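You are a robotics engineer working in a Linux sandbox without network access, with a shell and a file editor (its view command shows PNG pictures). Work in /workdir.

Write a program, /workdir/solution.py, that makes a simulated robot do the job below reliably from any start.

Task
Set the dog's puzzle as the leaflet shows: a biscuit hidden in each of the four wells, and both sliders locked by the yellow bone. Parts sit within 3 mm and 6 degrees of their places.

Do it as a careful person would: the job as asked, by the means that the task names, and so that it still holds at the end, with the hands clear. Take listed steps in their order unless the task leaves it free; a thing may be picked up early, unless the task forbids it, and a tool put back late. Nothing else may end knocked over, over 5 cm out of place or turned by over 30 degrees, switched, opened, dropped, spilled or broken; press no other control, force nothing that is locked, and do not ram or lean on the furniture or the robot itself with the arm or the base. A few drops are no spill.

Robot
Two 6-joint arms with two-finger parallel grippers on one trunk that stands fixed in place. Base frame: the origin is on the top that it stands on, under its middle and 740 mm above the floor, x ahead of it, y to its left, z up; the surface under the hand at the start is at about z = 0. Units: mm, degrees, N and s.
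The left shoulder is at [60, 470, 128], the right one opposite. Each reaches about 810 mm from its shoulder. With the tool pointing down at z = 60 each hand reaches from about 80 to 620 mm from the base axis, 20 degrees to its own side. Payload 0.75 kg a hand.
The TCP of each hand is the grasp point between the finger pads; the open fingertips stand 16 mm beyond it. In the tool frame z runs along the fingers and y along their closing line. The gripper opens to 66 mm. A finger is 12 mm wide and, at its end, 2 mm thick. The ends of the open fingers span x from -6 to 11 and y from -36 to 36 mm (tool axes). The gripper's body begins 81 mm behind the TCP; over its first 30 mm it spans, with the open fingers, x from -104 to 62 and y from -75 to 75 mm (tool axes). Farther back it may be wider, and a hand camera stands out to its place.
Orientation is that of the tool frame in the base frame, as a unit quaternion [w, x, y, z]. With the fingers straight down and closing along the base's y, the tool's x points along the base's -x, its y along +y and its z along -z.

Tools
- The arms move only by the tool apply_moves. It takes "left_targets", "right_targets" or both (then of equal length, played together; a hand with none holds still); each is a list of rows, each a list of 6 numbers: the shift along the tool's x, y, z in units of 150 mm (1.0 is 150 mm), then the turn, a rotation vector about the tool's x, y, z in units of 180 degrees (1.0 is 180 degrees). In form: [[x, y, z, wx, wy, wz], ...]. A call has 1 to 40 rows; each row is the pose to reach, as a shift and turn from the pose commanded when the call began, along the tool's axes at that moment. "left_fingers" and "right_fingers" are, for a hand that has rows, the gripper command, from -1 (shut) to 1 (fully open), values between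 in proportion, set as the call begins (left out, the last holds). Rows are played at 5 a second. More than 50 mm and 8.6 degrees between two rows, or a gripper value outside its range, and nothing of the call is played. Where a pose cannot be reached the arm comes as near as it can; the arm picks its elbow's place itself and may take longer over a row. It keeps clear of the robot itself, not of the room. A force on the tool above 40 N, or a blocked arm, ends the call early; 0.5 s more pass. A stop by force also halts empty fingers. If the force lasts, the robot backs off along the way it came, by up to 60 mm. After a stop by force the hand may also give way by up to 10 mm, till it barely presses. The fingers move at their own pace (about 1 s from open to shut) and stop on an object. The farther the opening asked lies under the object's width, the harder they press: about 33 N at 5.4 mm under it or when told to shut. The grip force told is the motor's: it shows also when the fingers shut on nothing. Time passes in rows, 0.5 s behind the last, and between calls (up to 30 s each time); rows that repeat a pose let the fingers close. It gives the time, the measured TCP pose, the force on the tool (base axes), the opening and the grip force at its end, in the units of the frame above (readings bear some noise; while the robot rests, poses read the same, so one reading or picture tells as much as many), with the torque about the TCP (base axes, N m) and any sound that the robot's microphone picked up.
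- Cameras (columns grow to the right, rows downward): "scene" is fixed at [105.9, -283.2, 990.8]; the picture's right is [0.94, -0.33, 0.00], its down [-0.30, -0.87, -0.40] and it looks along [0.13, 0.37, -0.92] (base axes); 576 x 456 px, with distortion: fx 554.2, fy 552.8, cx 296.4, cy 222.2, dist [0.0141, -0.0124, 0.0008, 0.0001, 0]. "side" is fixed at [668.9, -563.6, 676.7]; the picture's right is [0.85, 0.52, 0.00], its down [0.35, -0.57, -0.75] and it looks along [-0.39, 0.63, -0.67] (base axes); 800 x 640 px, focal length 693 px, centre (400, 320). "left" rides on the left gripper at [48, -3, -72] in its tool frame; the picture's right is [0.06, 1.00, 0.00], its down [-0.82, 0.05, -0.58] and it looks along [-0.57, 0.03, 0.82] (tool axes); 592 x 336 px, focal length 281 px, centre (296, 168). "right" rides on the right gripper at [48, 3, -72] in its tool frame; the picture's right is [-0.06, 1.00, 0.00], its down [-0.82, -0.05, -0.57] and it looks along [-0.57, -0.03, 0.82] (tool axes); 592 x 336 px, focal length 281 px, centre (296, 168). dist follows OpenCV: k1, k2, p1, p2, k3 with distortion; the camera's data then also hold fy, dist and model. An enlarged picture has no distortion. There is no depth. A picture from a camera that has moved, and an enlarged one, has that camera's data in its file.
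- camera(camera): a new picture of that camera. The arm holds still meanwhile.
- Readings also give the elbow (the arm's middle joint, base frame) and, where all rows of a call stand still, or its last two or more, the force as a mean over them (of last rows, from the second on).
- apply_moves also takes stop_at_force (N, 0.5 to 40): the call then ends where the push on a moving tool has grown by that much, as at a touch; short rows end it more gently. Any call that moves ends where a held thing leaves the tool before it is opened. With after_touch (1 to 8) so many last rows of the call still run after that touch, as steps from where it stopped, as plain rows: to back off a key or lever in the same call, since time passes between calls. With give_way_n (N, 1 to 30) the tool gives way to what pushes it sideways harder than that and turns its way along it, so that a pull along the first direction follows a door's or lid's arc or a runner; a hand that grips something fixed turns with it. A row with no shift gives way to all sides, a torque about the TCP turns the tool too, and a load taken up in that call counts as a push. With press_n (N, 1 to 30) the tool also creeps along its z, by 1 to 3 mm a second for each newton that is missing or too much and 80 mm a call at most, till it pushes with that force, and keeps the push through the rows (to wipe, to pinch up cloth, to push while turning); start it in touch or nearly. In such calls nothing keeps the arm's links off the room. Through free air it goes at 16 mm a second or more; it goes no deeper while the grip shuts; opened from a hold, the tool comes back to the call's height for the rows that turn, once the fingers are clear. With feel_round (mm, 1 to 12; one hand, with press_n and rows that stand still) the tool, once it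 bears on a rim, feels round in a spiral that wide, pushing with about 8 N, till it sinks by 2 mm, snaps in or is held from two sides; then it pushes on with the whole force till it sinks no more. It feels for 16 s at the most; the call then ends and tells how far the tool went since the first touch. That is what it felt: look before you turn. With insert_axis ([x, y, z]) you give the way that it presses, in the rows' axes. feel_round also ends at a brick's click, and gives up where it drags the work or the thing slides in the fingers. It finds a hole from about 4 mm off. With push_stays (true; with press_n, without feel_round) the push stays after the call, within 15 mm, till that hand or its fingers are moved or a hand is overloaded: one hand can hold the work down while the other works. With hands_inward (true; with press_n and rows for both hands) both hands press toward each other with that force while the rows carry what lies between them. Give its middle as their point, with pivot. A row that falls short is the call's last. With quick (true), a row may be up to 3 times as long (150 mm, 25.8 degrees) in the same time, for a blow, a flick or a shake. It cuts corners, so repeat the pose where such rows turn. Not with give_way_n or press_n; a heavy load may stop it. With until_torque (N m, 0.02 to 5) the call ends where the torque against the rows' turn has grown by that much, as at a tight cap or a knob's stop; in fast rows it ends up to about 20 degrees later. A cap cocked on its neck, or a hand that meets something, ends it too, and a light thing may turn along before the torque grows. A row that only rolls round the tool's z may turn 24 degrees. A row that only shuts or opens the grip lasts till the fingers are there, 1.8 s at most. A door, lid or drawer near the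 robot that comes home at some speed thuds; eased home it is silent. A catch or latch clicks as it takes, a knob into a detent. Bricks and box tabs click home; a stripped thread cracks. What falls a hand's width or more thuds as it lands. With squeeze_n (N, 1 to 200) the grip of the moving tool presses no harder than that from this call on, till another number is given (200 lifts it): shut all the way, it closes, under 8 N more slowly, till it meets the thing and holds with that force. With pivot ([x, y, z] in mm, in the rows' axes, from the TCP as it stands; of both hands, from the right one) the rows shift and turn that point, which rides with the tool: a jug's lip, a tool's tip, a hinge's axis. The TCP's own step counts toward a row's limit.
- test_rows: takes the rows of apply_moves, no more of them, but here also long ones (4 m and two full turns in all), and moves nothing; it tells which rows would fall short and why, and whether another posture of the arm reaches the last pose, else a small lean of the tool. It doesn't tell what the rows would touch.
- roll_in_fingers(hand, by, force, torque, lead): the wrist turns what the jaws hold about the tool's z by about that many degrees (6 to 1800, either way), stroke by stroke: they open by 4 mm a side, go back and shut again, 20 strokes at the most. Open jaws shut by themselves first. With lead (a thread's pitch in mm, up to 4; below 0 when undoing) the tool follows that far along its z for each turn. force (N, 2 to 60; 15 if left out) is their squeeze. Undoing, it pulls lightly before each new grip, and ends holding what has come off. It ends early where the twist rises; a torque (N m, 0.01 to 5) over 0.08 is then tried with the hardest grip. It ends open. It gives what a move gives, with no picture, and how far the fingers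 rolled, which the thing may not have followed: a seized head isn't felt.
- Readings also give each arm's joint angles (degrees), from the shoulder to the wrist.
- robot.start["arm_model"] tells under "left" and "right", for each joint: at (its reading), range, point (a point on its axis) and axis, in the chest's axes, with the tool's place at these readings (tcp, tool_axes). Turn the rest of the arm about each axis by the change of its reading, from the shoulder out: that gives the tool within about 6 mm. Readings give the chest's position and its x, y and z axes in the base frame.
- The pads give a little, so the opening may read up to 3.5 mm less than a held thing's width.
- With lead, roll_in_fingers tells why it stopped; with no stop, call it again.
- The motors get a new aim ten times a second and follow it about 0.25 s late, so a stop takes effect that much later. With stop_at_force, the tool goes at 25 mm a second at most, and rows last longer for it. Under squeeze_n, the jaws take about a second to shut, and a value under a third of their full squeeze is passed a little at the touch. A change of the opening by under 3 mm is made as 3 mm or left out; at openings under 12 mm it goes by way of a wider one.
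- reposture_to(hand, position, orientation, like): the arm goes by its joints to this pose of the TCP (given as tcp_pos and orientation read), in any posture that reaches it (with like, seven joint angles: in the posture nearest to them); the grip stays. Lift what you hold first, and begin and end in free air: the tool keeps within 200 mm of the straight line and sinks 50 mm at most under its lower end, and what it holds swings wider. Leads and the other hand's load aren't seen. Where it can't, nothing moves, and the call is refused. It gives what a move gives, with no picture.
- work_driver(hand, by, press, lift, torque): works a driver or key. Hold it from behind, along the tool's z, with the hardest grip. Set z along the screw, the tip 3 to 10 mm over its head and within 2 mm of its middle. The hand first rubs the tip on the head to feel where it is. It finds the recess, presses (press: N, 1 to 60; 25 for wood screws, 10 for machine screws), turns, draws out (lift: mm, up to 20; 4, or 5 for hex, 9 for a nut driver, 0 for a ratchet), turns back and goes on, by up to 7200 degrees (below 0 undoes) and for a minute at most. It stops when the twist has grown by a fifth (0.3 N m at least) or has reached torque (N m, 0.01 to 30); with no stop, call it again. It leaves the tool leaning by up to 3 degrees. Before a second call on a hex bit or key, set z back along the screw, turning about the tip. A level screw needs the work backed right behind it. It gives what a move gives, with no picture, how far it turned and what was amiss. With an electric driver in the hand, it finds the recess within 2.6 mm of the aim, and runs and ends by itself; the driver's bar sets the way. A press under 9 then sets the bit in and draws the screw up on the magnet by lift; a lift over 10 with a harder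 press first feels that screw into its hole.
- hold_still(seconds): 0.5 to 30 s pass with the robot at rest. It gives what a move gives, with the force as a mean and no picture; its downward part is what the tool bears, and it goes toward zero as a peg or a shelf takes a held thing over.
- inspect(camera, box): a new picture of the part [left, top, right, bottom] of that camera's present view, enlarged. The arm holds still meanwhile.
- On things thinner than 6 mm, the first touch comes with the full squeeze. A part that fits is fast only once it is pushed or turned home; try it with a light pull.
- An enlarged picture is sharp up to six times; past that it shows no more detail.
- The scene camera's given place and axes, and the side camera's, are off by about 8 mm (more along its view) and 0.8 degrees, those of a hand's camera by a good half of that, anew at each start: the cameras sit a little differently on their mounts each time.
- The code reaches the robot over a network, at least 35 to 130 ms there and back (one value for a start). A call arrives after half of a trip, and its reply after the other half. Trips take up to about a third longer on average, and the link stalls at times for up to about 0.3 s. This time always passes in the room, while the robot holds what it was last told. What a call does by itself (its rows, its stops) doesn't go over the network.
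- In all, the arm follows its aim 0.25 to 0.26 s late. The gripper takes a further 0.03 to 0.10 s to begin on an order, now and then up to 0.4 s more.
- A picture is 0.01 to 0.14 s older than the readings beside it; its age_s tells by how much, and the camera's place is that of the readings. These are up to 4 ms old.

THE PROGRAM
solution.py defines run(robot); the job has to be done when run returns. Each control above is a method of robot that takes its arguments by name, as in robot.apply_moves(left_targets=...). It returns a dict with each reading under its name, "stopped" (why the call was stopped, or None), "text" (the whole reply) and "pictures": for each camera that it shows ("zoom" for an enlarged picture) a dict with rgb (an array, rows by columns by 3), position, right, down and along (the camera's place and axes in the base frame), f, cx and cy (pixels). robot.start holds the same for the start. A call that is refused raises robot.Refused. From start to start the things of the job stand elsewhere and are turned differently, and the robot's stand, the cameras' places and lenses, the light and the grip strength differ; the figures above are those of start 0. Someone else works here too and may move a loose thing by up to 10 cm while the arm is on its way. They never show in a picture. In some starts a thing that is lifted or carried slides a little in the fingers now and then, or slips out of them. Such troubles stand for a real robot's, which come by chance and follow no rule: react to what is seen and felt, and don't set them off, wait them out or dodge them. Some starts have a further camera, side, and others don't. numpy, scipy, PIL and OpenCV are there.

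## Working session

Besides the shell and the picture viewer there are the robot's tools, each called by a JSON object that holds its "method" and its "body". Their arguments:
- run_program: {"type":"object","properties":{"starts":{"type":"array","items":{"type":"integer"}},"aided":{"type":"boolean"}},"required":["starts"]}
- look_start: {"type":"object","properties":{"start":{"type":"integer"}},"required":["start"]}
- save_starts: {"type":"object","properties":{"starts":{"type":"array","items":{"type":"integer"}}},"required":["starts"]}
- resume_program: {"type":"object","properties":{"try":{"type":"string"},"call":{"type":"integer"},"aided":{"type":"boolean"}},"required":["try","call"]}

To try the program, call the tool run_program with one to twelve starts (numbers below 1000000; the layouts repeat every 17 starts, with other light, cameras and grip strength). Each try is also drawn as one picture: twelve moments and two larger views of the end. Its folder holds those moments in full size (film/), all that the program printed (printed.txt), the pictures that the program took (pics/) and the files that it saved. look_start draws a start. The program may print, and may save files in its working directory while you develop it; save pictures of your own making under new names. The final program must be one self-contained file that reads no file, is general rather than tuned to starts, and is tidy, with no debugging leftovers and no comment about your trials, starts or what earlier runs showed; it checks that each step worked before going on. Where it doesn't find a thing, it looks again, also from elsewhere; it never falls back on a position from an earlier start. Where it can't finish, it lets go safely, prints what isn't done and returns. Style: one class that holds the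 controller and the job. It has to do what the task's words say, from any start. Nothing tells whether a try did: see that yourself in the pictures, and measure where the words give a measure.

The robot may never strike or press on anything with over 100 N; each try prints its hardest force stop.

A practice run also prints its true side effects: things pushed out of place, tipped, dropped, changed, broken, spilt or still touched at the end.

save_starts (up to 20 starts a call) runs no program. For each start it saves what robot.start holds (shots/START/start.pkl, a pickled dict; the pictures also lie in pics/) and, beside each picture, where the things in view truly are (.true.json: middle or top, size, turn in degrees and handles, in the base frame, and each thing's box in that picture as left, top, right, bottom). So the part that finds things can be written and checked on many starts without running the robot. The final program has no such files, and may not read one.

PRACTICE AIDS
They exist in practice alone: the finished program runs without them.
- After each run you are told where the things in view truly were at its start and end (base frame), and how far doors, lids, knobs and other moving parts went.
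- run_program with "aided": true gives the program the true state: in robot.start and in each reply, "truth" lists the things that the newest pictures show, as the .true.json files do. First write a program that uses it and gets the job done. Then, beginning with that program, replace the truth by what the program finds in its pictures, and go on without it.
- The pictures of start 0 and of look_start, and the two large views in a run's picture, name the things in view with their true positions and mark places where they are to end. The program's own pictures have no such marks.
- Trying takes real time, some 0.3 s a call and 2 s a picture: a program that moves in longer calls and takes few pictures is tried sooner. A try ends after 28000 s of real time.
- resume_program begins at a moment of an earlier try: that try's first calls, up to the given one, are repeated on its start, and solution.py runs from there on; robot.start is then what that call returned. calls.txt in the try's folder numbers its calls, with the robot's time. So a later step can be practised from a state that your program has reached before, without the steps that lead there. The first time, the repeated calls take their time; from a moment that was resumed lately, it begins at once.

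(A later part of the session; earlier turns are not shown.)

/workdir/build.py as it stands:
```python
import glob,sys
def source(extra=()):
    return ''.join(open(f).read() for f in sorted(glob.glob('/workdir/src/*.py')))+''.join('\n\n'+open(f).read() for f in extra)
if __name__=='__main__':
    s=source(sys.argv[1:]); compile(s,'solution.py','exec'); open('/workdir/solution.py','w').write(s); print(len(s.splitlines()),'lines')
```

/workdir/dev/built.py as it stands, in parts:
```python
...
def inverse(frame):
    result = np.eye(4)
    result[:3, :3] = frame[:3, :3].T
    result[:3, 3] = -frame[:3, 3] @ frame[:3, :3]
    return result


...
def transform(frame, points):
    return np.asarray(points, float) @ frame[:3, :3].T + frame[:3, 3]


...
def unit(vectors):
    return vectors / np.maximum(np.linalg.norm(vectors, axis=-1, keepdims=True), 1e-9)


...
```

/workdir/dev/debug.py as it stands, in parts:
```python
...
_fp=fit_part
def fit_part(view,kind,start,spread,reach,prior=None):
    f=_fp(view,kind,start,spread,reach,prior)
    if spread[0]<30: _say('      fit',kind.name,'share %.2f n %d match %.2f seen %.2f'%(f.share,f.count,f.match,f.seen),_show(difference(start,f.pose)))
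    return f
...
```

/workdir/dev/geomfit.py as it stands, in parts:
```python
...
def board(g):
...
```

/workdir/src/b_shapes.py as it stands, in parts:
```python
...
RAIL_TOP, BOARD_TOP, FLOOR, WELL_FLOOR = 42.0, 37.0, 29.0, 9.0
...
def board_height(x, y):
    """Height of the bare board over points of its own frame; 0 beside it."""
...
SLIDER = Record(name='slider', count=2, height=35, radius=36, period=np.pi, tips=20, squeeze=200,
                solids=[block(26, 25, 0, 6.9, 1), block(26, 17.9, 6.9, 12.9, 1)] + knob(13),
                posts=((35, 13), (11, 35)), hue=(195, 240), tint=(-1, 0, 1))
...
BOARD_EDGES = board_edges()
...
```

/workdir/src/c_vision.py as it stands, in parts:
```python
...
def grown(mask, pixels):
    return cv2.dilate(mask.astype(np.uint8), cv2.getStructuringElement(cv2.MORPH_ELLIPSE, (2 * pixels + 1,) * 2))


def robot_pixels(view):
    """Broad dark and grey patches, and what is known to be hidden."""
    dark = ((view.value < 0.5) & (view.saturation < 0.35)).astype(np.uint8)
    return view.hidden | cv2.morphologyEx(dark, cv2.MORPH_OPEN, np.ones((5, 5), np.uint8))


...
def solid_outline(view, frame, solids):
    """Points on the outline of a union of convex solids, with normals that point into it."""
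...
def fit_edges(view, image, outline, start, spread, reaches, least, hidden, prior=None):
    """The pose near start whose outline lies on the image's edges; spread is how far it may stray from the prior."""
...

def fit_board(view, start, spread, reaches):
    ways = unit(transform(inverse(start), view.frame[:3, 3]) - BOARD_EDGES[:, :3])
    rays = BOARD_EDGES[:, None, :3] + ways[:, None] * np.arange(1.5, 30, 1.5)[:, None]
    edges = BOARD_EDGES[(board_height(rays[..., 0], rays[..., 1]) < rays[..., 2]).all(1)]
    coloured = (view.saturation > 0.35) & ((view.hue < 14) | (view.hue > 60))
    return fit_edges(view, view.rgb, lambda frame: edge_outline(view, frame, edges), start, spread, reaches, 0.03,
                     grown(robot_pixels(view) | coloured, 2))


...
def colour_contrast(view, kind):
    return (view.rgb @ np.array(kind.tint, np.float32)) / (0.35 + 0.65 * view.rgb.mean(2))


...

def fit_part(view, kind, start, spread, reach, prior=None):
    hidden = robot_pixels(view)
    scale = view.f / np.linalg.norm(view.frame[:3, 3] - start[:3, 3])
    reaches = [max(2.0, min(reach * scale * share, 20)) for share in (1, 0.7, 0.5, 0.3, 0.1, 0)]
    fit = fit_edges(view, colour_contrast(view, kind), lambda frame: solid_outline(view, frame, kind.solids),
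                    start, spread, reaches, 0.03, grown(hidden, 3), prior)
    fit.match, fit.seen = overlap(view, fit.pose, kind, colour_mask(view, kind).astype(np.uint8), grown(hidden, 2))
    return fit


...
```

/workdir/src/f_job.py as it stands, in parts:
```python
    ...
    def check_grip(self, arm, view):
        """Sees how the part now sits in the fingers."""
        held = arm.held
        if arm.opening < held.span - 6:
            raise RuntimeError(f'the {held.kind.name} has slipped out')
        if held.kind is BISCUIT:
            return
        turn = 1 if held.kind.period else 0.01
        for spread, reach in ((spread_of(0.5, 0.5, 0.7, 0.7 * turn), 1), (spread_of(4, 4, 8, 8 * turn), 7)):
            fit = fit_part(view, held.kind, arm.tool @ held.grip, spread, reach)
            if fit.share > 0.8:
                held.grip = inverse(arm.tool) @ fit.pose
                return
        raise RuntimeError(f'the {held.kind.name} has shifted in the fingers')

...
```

```bash
cd /workdir && cat runs/008_start0/trace.txt | cut -c1-220
```

```text
  12   13.8 SURVEY board [370.7 13.4 -85.0] leaflet [563.0 54.0 -91.0 1.2] ['bi[204 33]', 'sl[392 -189]', 'bi[280 230]', 'bi[184 219]', 'bi[179 101]', 'sl[388 205]', 'bo[207 -127]', 'ro[484 -266]', 'sq[524 117]']
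  25   46.4 CAL left [-1.4 -0.1 0.2 1.3 0.9 -0.1] [1.0 -0.2 -0.1 0.2 0.1 0.0]
  25   46.4 CAL right [-2.2 0.1 -0.0 3.8 -2.9 1.3] [-0.3 0.4 0.1 0.1 -0.0 -0.0]
  28   52.7 SURVEY board [358.5 25.7 -83.3] leaflet [554.0 72.0 -89.0 1.2] ['bi[192 40]', 'sl[385 -176]', 'bi[165 108]', 'bo[200 -119]', 'ro[480 -250]', 'bi[166 225]', 'bi[262 240]', 'sl[370 218]', 'sq[509 134]']
  28   52.7 PLAN biscuit left [262 240] -> [-56 -40]  yaw 195 lean 0 turn 75 cost 0.3
  32   66.1       glide 14 miss [-3.1 2.5 -1.2] stretch 0.54
  33   66.1       fit biscuit share 1.00 n 94 match 0.98 seen 0.98 [-0.1 -0.5 -0.3 0.0 0.0 -0.0]
  35   68.4     settle True 1 calls miss [1.4 1.0 0.1] [0.0 -0.3 0.4]
  36   70.1       glide 7 miss [-2.1 1.8 -0.7] stretch 0.53
  37   70.1       fit biscuit share 1.00 n 103 match 0.99 seen 0.98 [-0.2 -0.1 -0.2 -0.0 0.0 -0.0]
  39   72.7     settle True 2 calls miss [0.5 -0.7 0.6] [-0.1 -0.1 -0.3]
  42   76.1       fit biscuit share 1.00 n 63 match 0.99 seen 0.91 [0.1 -0.3 -0.3 -0.0 0.0 -0.0]
  42   76.1   picked span 25.2 grip err [0.7 0.1 0.7 0.0 -0.1 0.3]
  43   78.1       glide 18 miss [1.3 1.0 -1.4] stretch 0.57
  45   80.7     grip change [0.0 0.0 0.0 0.0 0.0 0.0] 25.2
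  45   80.7       boardfit share 0.97 n 188 [0.1 0.1 0.2 0.1 0.1 0.1]
  45   80.7     board True [0.9 0.0 0.2 0.1 0.0 -0.1]
  46   82.7       glide 10 miss [0.3 0.1 -1.0] stretch 0.80
  46   82.7     settle True 1 calls miss [0.3 0.1 -1.0] [-0.0 -0.2 -0.1]
  47   82.7     grip change [0.0 0.0 0.0 0.0 0.0 0.0] 25.2
  47   82.7       boardfit share 0.94 n 139 [0.1 0.1 0.1 0.1 0.1 0.1]
  47   82.7     board True [0.1 -0.2 0.2 0.1 0.1 -0.0]
  48   84.5       glide 4 miss [-0.1 0.3 -0.2] stretch 0.80
  48   84.5     settle True 0 calls miss [-0.1 0.3 -0.2] [0.2 0.0 -0.3]
  50   87.5       glide 18 miss [-0.2 0.9 -4.9] stretch 0.82
  52   88.8       boardfit share 0.97 n 252 [0.1 0.1 0.2 0.1 0.1 0.1]
  52   88.8     board True [-0.2 0.4 0.3 0.1 0.0 0.1]
  52   88.8 PLAN biscuit left [164 223] -> [-52 46]  yaw 285 lean 10 turn 105 cost 1.2
  54   91.7       glide 18 miss [0.0 -0.1 -0.5] stretch 0.83
  57   98.5       glide 14 miss [-0.8 1.4 1.6] stretch 0.43
  58   98.5       fit biscuit share 1.00 n 102 match 0.98 seen 0.99 [-0.2 -0.4 -0.2 -0.0 -0.0 -0.0]
  59   99.7     settle True 0 calls miss [-0.7 2.1 1.3] [-0.3 -0.0 -0.1]
  60  101.5       glide 7 miss [-0.3 0.7 0.7] stretch 0.42
  61  101.5       fit biscuit share 1.00 n 100 match 0.98 seen 0.98 [0.0 -0.2 0.0 -0.1 -0.0 -0.0]
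  61  101.5     settle True 0 calls miss [0.3 0.3 0.3] [0.1 0.2 0.1]
  65  105.8       fit biscuit share 1.00 n 77 match 0.99 seen 0.91 [-0.1 0.7 0.7 -0.1 -0.0 0.0]
  65  105.8   picked span 25.2 grip err [0.2 -0.3 1.1 -0.3 -0.2 0.1]
  66  108.1       glide 18 miss [-0.3 -1.6 2.6] stretch 0.47
  68  111.5     grip change [0.0 0.0 0.0 0.0 0.0 0.0] 25.5
  68  111.5       boardfit share 0.95 n 180 [0.1 0.1 0.1 0.1 0.1 0.1]
  68  111.5     board True [-0.7 -0.4 -0.1 -0.0 0.0 0.0]
  69  113.3       glide 10 miss [1.9 0.6 -4.3] stretch 0.82
  71  115.8     settle True 3 calls miss [-0.1 -0.1 -0.3] [0.5 0.4 -0.0]
  72  115.8     grip change [0.0 0.0 0.0 0.0 0.0 0.0] 25.5
  72  115.8       boardfit share 0.95 n 158 [0.1 0.1 0.1 0.1 0.1 0.1]
  72  115.8     board True [0.1 0.0 0.0 -0.1 -0.0 0.1]
  73  117.6       glide 4 miss [-0.3 -0.4 0.5] stretch 0.82
  73  117.6     settle True 0 calls miss [-0.2 -0.4 0.4] [-0.2 -0.3 -0.0]
  75  121.1       glide 18 miss [-1.7 0.9 -5.2] stretch 0.84
  77  122.3       boardfit share 0.99 n 342 [0.1 0.1 0.1 0.1 0.1 0.1]
  77  122.3     board True [0.1 0.3 0.0 -0.1 -0.1 -0.1]
  77  122.3 PLAN biscuit right [191 35] -> [56 -40]  yaw 75 lean 10 turn 30 cost 1.4
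  79  125.0       glide 18 miss [0.3 -0.7 -1.6] stretch 0.85
  83  135.7       glide 14 miss [-0.4 -2.5 -4.7] stretch 0.83
  84  135.7       fit biscuit share 1.00 n 107 match 0.98 seen 1.00 [0.4 -0.3 -0.6 0.1 -0.0 0.0]
  86  138.2     settle True 1 calls miss [0.1 0.3 -0.2] [-0.5 0.2 -0.1]
  87  139.8       glide 7 miss [-0.3 -0.8 0.2] stretch 0.82
  88  139.8       fit biscuit share 1.00 n 118 match 0.98 seen 1.00 [0.1 -0.5 0.2 0.1 -0.0 0.0]
  91  143.7     settle True 3 calls miss [-0.1 -0.0 -1.0] [-0.0 0.1 -0.1]
  94  146.9       fit biscuit share 1.00 n 78 match 0.99 seen 0.93 [1.8 -0.2 0.3 0.1 -0.0 -0.0]
  94  146.9   picked span 25.5 grip err [0.5 0.2 1.1 0.1 -0.2 0.1]
  95  148.9       glide 18 miss [-0.8 -0.8 -5.0] stretch 0.85
  97  151.5     grip change [0.0 0.0 0.0 0.0 0.0 0.0] 25.5
  97  151.5       boardfit share 0.96 n 381 [0.1 0.1 0.1 0.1 0.1 0.0]
  97  151.5     board True [0.1 0.1 0.3 -0.0 0.1 0.2]
  98  153.6       glide 10 miss [-0.3 0.3 2.1] stretch 0.82
  98  153.6     settle True 1 calls miss [-0.3 0.3 2.1] [0.1 0.0 0.3]
  99  153.6     grip change [0.0 0.0 0.0 0.0 0.0 0.0] 25.5
  99  153.6       boardfit share 0.98 n 334 [0.1 0.1 0.1 0.1 0.1 0.0]
  99  153.6     board True [0.6 0.3 0.5 -0.0 0.0 -0.0]
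 100  155.4       glide 4 miss [0.0 -0.0 0.8] stretch 0.82
 100  155.4     settle True 0 calls miss [0.0 0.0 0.7] [0.3 -0.1 -0.1]
 102  158.0       glide 18 miss [0.2 0.4 -0.5] stretch 0.84
 104  159.2       boardfit share 0.97 n 531 [0.1 0.1 0.1 0.1 0.1 0.0]
 104  159.2     board True [-0.4 -0.5 0.4 -0.1 0.1 0.1]
 104  159.2 PLAN biscuit right [164 108] -> [52 46]  yaw 75 lean 20 turn 60 cost 4.4
 106  161.6       glide 18 miss [0.7 0.8 0.6] stretch 0.85
 109  166.5       glide 14 miss [-1.2 -1.0 0.6] stretch 0.87
 110  166.5       fit biscuit share 1.00 n 107 match 0.98 seen 1.00 [0.4 -0.5 0.0 0.1 -0.0 -0.0]
 111  167.7     settle True 0 calls miss [-1.8 -0.8 -2.7] [-0.3 0.1 -0.2]
 112  169.3       glide 7 miss [0.3 -0.7 -2.0] stretch 0.86
 113  169.3       fit biscuit share 1.00 n 118 match 0.98 seen 1.00 [0.2 -0.0 -0.2 0.1 -0.1 -0.0]
 115  171.9     settle True 2 calls miss [0.3 -0.9 -1.2] [-0.3 0.0 0.1]
 118  175.3       fit biscuit share 1.00 n 83 match 0.99 seen 0.93 [2.5 -0.8 -0.3 0.1 -0.0 0.0]
 118  175.3   picked span 25.5 grip err [0.0 -1.3 0.0 0.2 0.0 -0.1]
 119  177.4       glide 18 miss [-1.5 0.4 0.8] stretch 0.89
 121  180.8     grip change [0.0 0.0 0.0 0.0 0.0 0.0] 25.2
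 121  180.8       boardfit share 0.99 n 327 [0.1 0.1 0.1 0.1 0.1 0.1]
 121  180.8     board True [0.3 0.3 0.6 -0.1 0.0 -0.1]
 122  183.0       glide 10 miss [1.6 -0.6 1.6] stretch 0.85
 123  184.2     settle True 2 calls miss [-0.5 -0.9 -2.4] [-0.1 0.1 -0.3]
 124  184.2     grip change [0.0 0.0 0.0 0.0 0.0 0.0] 25.2
 124  184.2       boardfit share 0.97 n 200 [0.1 0.1 0.1 0.1 0.1 0.0]
 124  184.2     board True [0.5 0.1 0.4 -0.1 -0.1 -0.0]
 125  185.8       glide 4 miss [-1.2 -0.6 -0.6] stretch 0.85
 125  185.8     settle True 0 calls miss [-1.3 -0.6 -0.5] [-0.2 0.4 -0.1]
 127  188.2       glide 18 miss [0.0 1.5 0.6] stretch 0.87
 129  189.4       boardfit share 0.99 n 377 [0.1 0.1 0.1 0.1 0.1 0.1]
 129  189.4     board True [-0.4 -0.2 0.3 -0.1 0.1 0.0]
 129  189.4 PLAN slider left [371 217] -> [-56 -40]  yaw 195 lean 10 turn 180 cost 0.7
 131  192.0       glide 18 miss [-0.6 0.6 -0.7] stretch 0.88
 135  201.1       glide 14 miss [-0.3 -1.2 -0.3] stretch 0.66
 136  201.1       fit slider share 0.98 n 123 match 0.99 seen 0.89 [-0.5 0.1 0.0 -0.1 -0.1 -0.1]
 137  202.5     settle True 0 calls miss [-1.3 -0.7 -1.9] [0.1 -0.1 0.2]
 138  204.4       glide 7 miss [-0.9 -0.1 0.0] stretch 0.65
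 139  204.4       fit slider share 1.00 n 130 match 0.99 seen 0.96 [0.0 0.1 -0.2 -0.1 0.0 0.1]
 139  204.4     settle True 0 calls miss [-0.8 0.1 0.0] [0.2 -0.0 0.1]
 142  206.7       fit slider share 1.00 n 99 match 0.99 seen 0.81 [0.0 -0.2 -0.5 -0.1 0.1 -0.1]
 142  206.7   picked span 18.9 grip err [-1.0 -0.0 0.8 0.2 0.2 -0.2]
 143  208.6       glide 18 miss [-0.4 -0.1 -2.0] stretch 0.68
 145  212.3       fit slider share 1.00 n 101 match 0.96 seen 0.81 [-0.0 0.1 -0.1 0.2 -0.2 0.0]
 145  212.3     grip change [-0.0 0.1 -0.1 0.2 -0.2 0.0] 18.9
 145  212.3       boardfit share 0.98 n 188 [0.1 0.1 0.1 0.1 0.1 0.1]
 145  212.3     board True [-0.7 -0.1 0.2 -0.1 -0.1 -0.0]
 146  214.2       glide 10 miss [-1.7 -0.1 -5.9] stretch 0.82
 147  215.5     settle True 2 calls miss [0.1 -0.1 -0.8] [0.7 0.1 0.2]
 148  215.5       fit slider share 1.00 n 101 match 0.95 seen 0.81 [0.2 0.2 0.2 0.1 -0.0 -0.1]
 148  215.5     grip change [0.2 0.2 0.2 0.1 -0.0 -0.1] 18.9
 148  215.5       boardfit share 0.99 n 211 [0.1 0.1 0.1 0.1 0.1 0.1]
 148  215.5     board True [0.2 -0.1 0.5 -0.1 -0.1 -0.1]
 149  217.5     stage at [-0.9 1.9 4.9] rot [6.7 0.5 0.1] way [-0.0 -1.0 -0.0] lead [-0.2 0.2 0.1 0.1 -1.0 -0.1]
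 150  218.7     stage at [-2.2 -0.9 3.1] rot [6.9 0.7 0.1] way [-0.0 -1.0 -0.0] lead [0.3 -2.1 0.1 0.1 -1.1 0.3]
 151  219.9     stage at [-2.2 -0.9 2.6] rot [7.0 0.5 0.2] way [-0.0 -1.0 -0.0] lead [0.2 -1.7 -0.1 0.3 -0.9 0.1]
 152  223.3     stage at [-1.1 -1.3 -0.2] rot [0.4 0.5 0.0] way [-0.0 -1.0 -0.0] lead [-0.3 0.5 -1.2 0.4 -0.3 -0.6]
 154  226.8       fit slider share 0.27 n 27 match 0.76 seen 0.79 [-0.0 -0.0 -0.0 0.4 0.1 0.2]
 154  226.8       fit slider share 0.64 n 60 match 0.84 seen 0.80 [-4.2 0.4 -3.7 4.5 1.0 -1.1]
 154  226.8 SETBACK in check_grip : the slider has shifted in the fingers
 154  226.8 END cpu 12
```

View /workdir/runs/008_start0/film.png

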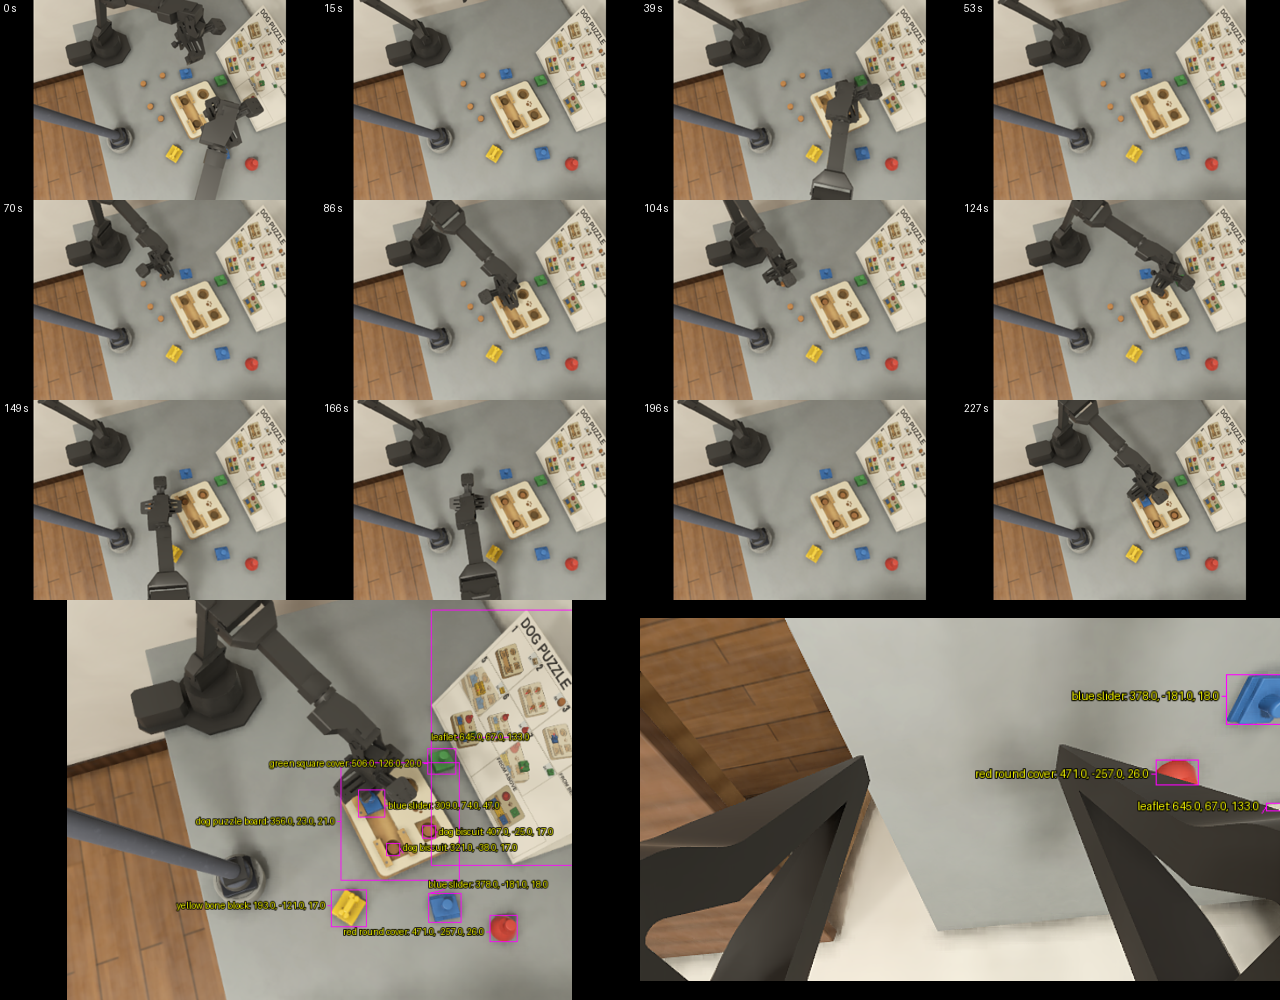

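```bash
cd /workdir && ls runs/008_start0 runs/008_start0/pics | tail -30; tail -12 runs/008_start0/calls.txt | cut -c1-200; cat mont.py
```

```text
126_right.json
126_right.png
130_right.json
130_right.png
133_right.json
133_right.png
136_right.json
136_right.png
142_right.json
142_right.png
145_right.json
145_right.png
148_right.json
148_right.png
154_right.json
154_right.png
160_left.json
160_left.png
162_left.json
162_left.png
165_left.json
165_left.png
169_left.json
169_left.png
172_left.json
172_left.png
175_left.json
175_left.png
182_left.json
182_left.png
143 208.6 s apply_moves
144 212.3 s apply_moves
145 212.4 s camera
146 214.2 s apply_moves
147 215.5 s apply_moves
148 215.6 s camera
149 217.5 s apply_moves
150 218.7 s apply_moves
151 219.9 s apply_moves
152 223.3 s apply_moves
153 226.8 s apply_moves
154 226.9 s camera
import sys
from PIL import Image
out=sys.argv[1]; n=int(sys.argv[2]); sc=float(sys.argv[3])
ims=[Image.open(f).convert('RGB') for f in sys.argv[4:]]
ims=[im.resize((int(im.width*sc),int(im.height*sc)),Image.LANCZOS) for im in ims]
w=max(i.width for i in ims); h=max(i.height for i in ims)
W=Image.new('RGB',(w*n,h*((len(ims)+n-1)//n)))
for j,im in enumerate(ims): W.paste(im,((j%n)*w,(j//n)*h))
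W.save(out)
```

```bash
cd /workdir && P=runs/008_start0/pics; python3 mont.py pics/m.png 3 0.8 $P/142_right.png $P/145_right.png $P/148_right.png $P/154_right.png $P/160_left.png $P/165_left.png $P/169_left.png $P/175_left.png $P/182_left.png
```

```text
(no output)
```

View /workdir/pics/m.png

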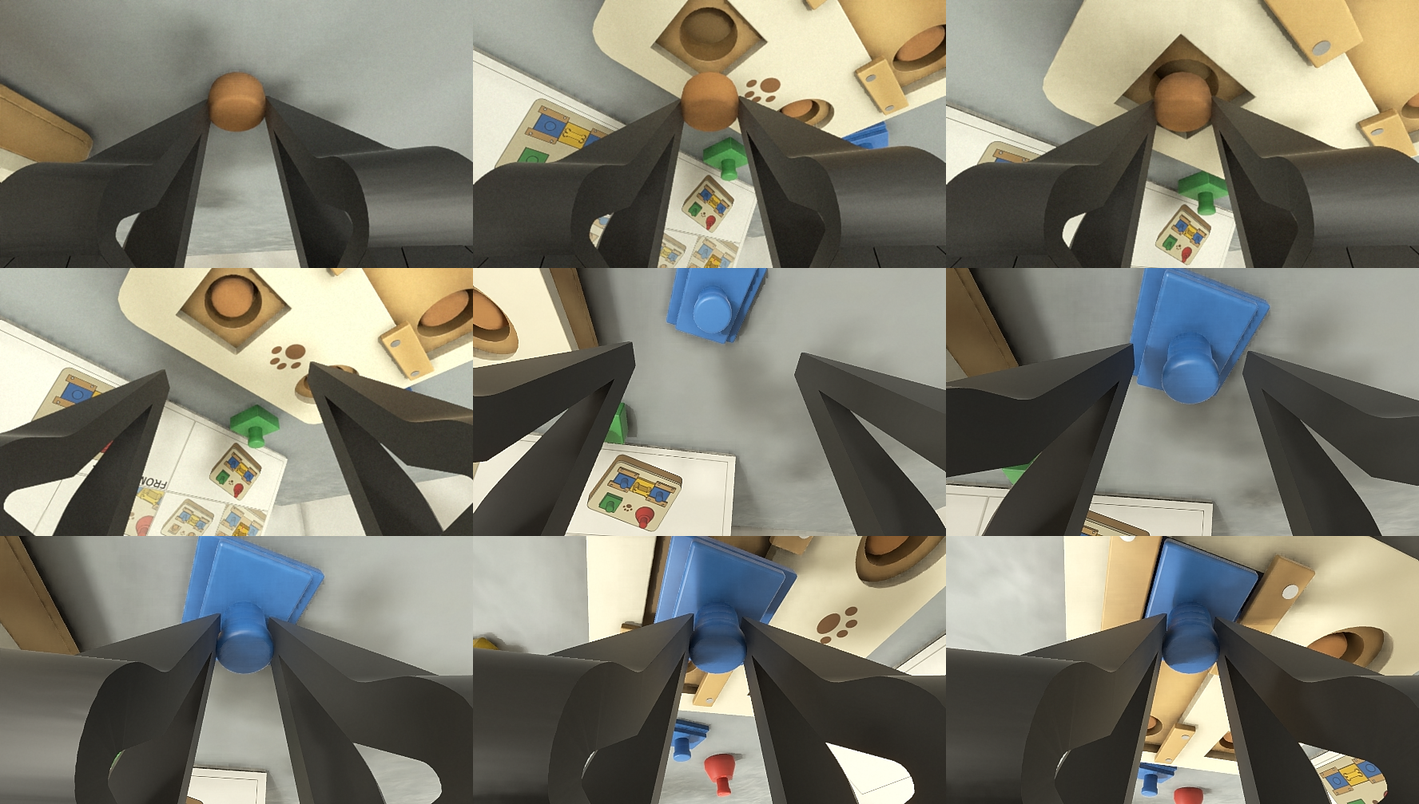

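```bash
cd /workdir && python3 - <<'E'
p='src/c_vision.py'; s=open(p).read()
s=s.replace('''def fit_board(view, start, spread, reaches):
    ways = unit(transform(inverse(start), view.frame[:3, 3]) - BOARD_EDGES[:, :3])
    rays = BOARD_EDGES[:, None, :3] + ways[:, None] * np.arange(1.5, 30, 1.5)[:, None]
    edges = BOARD_EDGES[(board_height(rays[..., 0], rays[..., 1]) < rays[..., 2]).all(1)]
''','''def in_sight(view, board, points):
    """Which points of the board's frame the board itself doesn't hide."""
    ways = unit(transform(inverse(board), view.frame[:3, 3]) - points)
    rays = points[:, None] + ways[:, None] * np.arange(1.5, 45, 1.5)[:, None]
    return (board_height(rays[..., 0], rays[..., 1]) < rays[..., 2]).all(1)


def fit_board(view, start, spread, reaches):
    edges = BOARD_EDGES[in_sight(view, start, BOARD_EDGES[:, :3])]
''')
s=s.replace('''def fit_part(view, kind, start, spread, reach, prior=None):
    hidden = robot_pixels(view)
    scale = view.f / np.linalg.norm(view.frame[:3, 3] - start[:3, 3])
    reaches = [max(2.0, min(reach * scale * share, 20)) for share in (1, 0.7, 0.5, 0.3, 0.1, 0)]
    fit = fit_edges(view, colour_contrast(view, kind), lambda frame: solid_outline(view, frame, kind.solids),
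                    start, spread, reaches, 0.03, grown(hidden, 3), prior)
''','''def fit_part(view, kind, start, spread, reach, board=None):
    """Fits a part within about reach of start; with the board's pose, by what stands out of the board."""
    def outline(frame):
        if board is None:
            return solid_outline(view, frame, kind.solids)
        relative = inverse(board) @ frame
        under_rails = kind is SLIDER and abs(relative[0, 3]) > 30 and relative[2, 3] < FLOOR + 4
        rows = solid_outline(view, frame, kind.solids[under_rails:])
        seen = in_sight(view, board, transform(relative, rows[0]))
        return [row[seen] for row in rows]

    hidden = robot_pixels(view)
    scale = view.f / np.linalg.norm(view.frame[:3, 3] - start[:3, 3])
    reaches = [max(2.0, min(reach * scale * share, 20)) for share in (1, 0.7, 0.5, 0.3, 0.1, 0)]
    fit = fit_edges(view, colour_contrast(view, kind), outline, start, spread, reaches, 0.03, grown(hidden, 3))
''')
s=s.replace("kind.solids[under_rails:]","kind.solids[int(under_rails):]")
open(p,'w').write(s)
p='src/f_job.py'; s=open(p).read()
s=s.replace("fit = fit_part(view, held.kind, arm.tool @ held.grip, spread, reach)","fit = fit_part(view, held.kind, arm.tool @ held.grip, spread, reach, self.board)")
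s=s.replace("            if fit.share > 0.8:\n                held.grip","            if fit.share > 0.7:\n                held.grip")
open(p,'w').write(s)
p='dev/debug.py'; s=open(p).read()
s=s.replace("def fit_part(view,kind,start,spread,reach,prior=None):\n    f=_fp(view,kind,start,spread,reach,prior)","def fit_part(view,kind,start,spread,reach,board=None):\n    f=_fp(view,kind,start,spread,reach,board)")
open(p,'w').write(s)
E
python3 build.py dev/debug.py
```

```text
1351 lines
```

{"method": "run_program", "body": {"starts": [0,1,2], "aided": true}}

```text
start 0: the program ran to its end; ended at 352 s after 250 calls; force stops 0; side effects: puzzle cone is still touched; picture: runs/009_start0/film.png
truly, at the start (base frame, mm): dog puzzle board middle [356.0, 23.0, 21.0], turned -84.0 degrees; dog biscuit middle [188.0, 38.0, 8.0], turned -76.0 degrees; dog biscuit middle [165.0, 224.0, 8.0], turned 82.0 degrees; dog biscuit middle [162.0, 106.0, 8.0], turned 42.0 degrees; dog biscuit middle [262.0, 236.0, 8.0], turned 154.0 degrees; blue slider middle [369.0, 212.0, 18.0], turned 172.0 degrees; blue slider middle [378.0, -181.0, 18.0], turned -9.0 degrees; yellow bone block middle [193.0, -121.0, 17.0], turned 39.0 degrees; red round cover middle [471.0, -257.0, 26.0], turned 173.0 degrees; green square cover middle [506.0, 126.0, 20.0], turned -180.0 degrees; leaflet middle [645.0, 67.0, 133.0], turned -90.0 degrees
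truly, at the end (base frame, mm): dog puzzle board middle [354.0, 19.0, 21.0], turned -83.0 degrees; dog biscuit middle [321.0, -44.0, 17.0], turned -137.0 degrees; dog biscuit middle [392.0, 76.0, 17.0], turned 107.0 degrees; dog biscuit middle [403.0, -29.0, 17.0], turned 20.0 degrees; dog biscuit middle [310.0, 67.0, 17.0], turned 141.0 degrees; blue slider middle [309.0, 70.0, 47.0], turned 97.0 degrees; blue slider middle [321.0, -41.0, 47.0], turned 97.0 degrees; yellow bone block middle [315.0, 14.0, 46.0], turned 96.0 degrees; red round cover middle [390.0, 77.0, 91.0], turned -164.0 degrees; green square cover middle [506.0, 126.0, 20.0], turned -180.0 degrees; leaflet middle [645.0, 67.0, 133.0], turned -90.0 degrees
the board is out of sight
 250  352.2 END cpu 13

start 1: the program ran to its end; ended at 331 s after 237 calls; force stops 0; side effects: puzzle slider1 is still touched; picture: runs/009_start1/film.png
truly, at the start (base frame, mm): dog puzzle board middle [352.0, 49.0, 21.0], turned 12.0 degrees; dog biscuit middle [307.0, -190.0, 8.0], turned 6.0 degrees; dog biscuit middle [252.0, -252.0, 8.0], turned -2.0 degrees; dog biscuit middle [-2.0, -146.0, 8.0], turned 12.0 degrees; dog biscuit middle [4.0, -205.0, 8.0], turned 139.0 degrees; blue slider middle [108.0, -156.0, 18.0], turned 151.0 degrees; blue slider middle [82.0, 304.0, 18.0], turned 2.0 degrees; yellow bone block middle [198.0, 274.0, 17.0], turned 86.0 degrees; red round cover middle [151.0, 90.0, 26.0], turned 155.0 degrees; green square cover middle [378.0, -196.0, 20.0], turned -8.0 degrees
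truly, at the end (base frame, mm): dog puzzle board middle [231.0, -13.0, 21.0], turned 3.0 degrees; dog biscuit middle [180.0, 32.0, 17.0], turned 17.0 degrees; dog biscuit middle [291.0, -47.0, 17.0], turned 33.0 degrees; dog biscuit middle [182.0, -54.0, 17.0], turned 4.0 degrees; dog biscuit middle [284.0, 36.0, 17.0], turned 149.0 degrees; blue slider middle [224.0, -55.0, 47.0], turned -177.0 degrees; blue slider middle [231.0, -25.0, 78.0], turned 1.0 degrees; yellow bone block middle [198.0, 274.0, 17.0], turned 86.0 degrees; red round cover middle [101.0, 99.0, 26.0], turned 154.0 degrees; green square cover middle [378.0, -196.0, 20.0], turned -8.0 degrees; leaflet middle [-180.0, 42.0, 133.0], turned 92.0 degrees
the slider is no longer where it was
the slider has been moved
the board has been moved
 237  330.6 END cpu 18

start 2: the program ran to its end; ended at 347 s after 245 calls; force stops 1, the hardest at 40 N; side effects: puzzle bone is still touched; picture: runs/009_start2/film.png
truly, at the start (base frame, mm): dog puzzle board middle [350.0, 9.0, 21.0], turned 170.0 degrees; dog biscuit middle [374.0, -197.0, 8.0], turned -108.0 degrees; dog biscuit middle [214.0, -271.0, 8.0], turned 128.0 degrees; dog biscuit middle [157.0, -223.0, 8.0], turned 46.0 degrees; dog biscuit middle [4.0, -251.0, 8.0], turned 93.0 degrees; blue slider middle [47.0, -135.0, 18.0], turned -99.0 degrees; blue slider middle [-5.0, 225.0, 18.0], turned -141.0 degrees; yellow bone block middle [352.0, 239.0, 17.0], turned -126.0 degrees; red round cover middle [135.0, -29.0, 26.0], turned 115.0 degrees; green square cover middle [219.0, -164.0, 20.0], turned 78.0 degrees
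truly, at the end (base frame, mm): dog puzzle board middle [271.0, 17.0, 21.0], turned -176.0 degrees; dog biscuit middle [217.0, 55.0, 17.0], turned -78.0 degrees; dog biscuit middle [330.0, -25.0, 17.0], turned 145.0 degrees; dog biscuit middle [328.0, 60.0, 17.0], turned 48.0 degrees; dog biscuit middle [225.0, -35.0, 17.0], turned -180.0 degrees; blue slider middle [263.0, 63.0, 51.0], turned 158.0 degrees; blue slider middle [324.0, 60.0, 47.0], turned 4.0 degrees; yellow bone block middle [272.0, 54.0, 87.0], turned -177.0 degrees; red round cover middle [135.0, -29.0, 26.0], turned 115.0 degrees; green square cover middle [219.0, -164.0, 20.0], turned 78.0 degrees; leaflet middle [-167.0, 88.0, 133.0], turned 92.0 degrees
the left hand was stopped: stopped in row 4 (left hand): the force on the tool passed its limit at 40 N (the readings are from after the stop); the commanded pose is now the measured one
 245  347.4 END cpu 14
```

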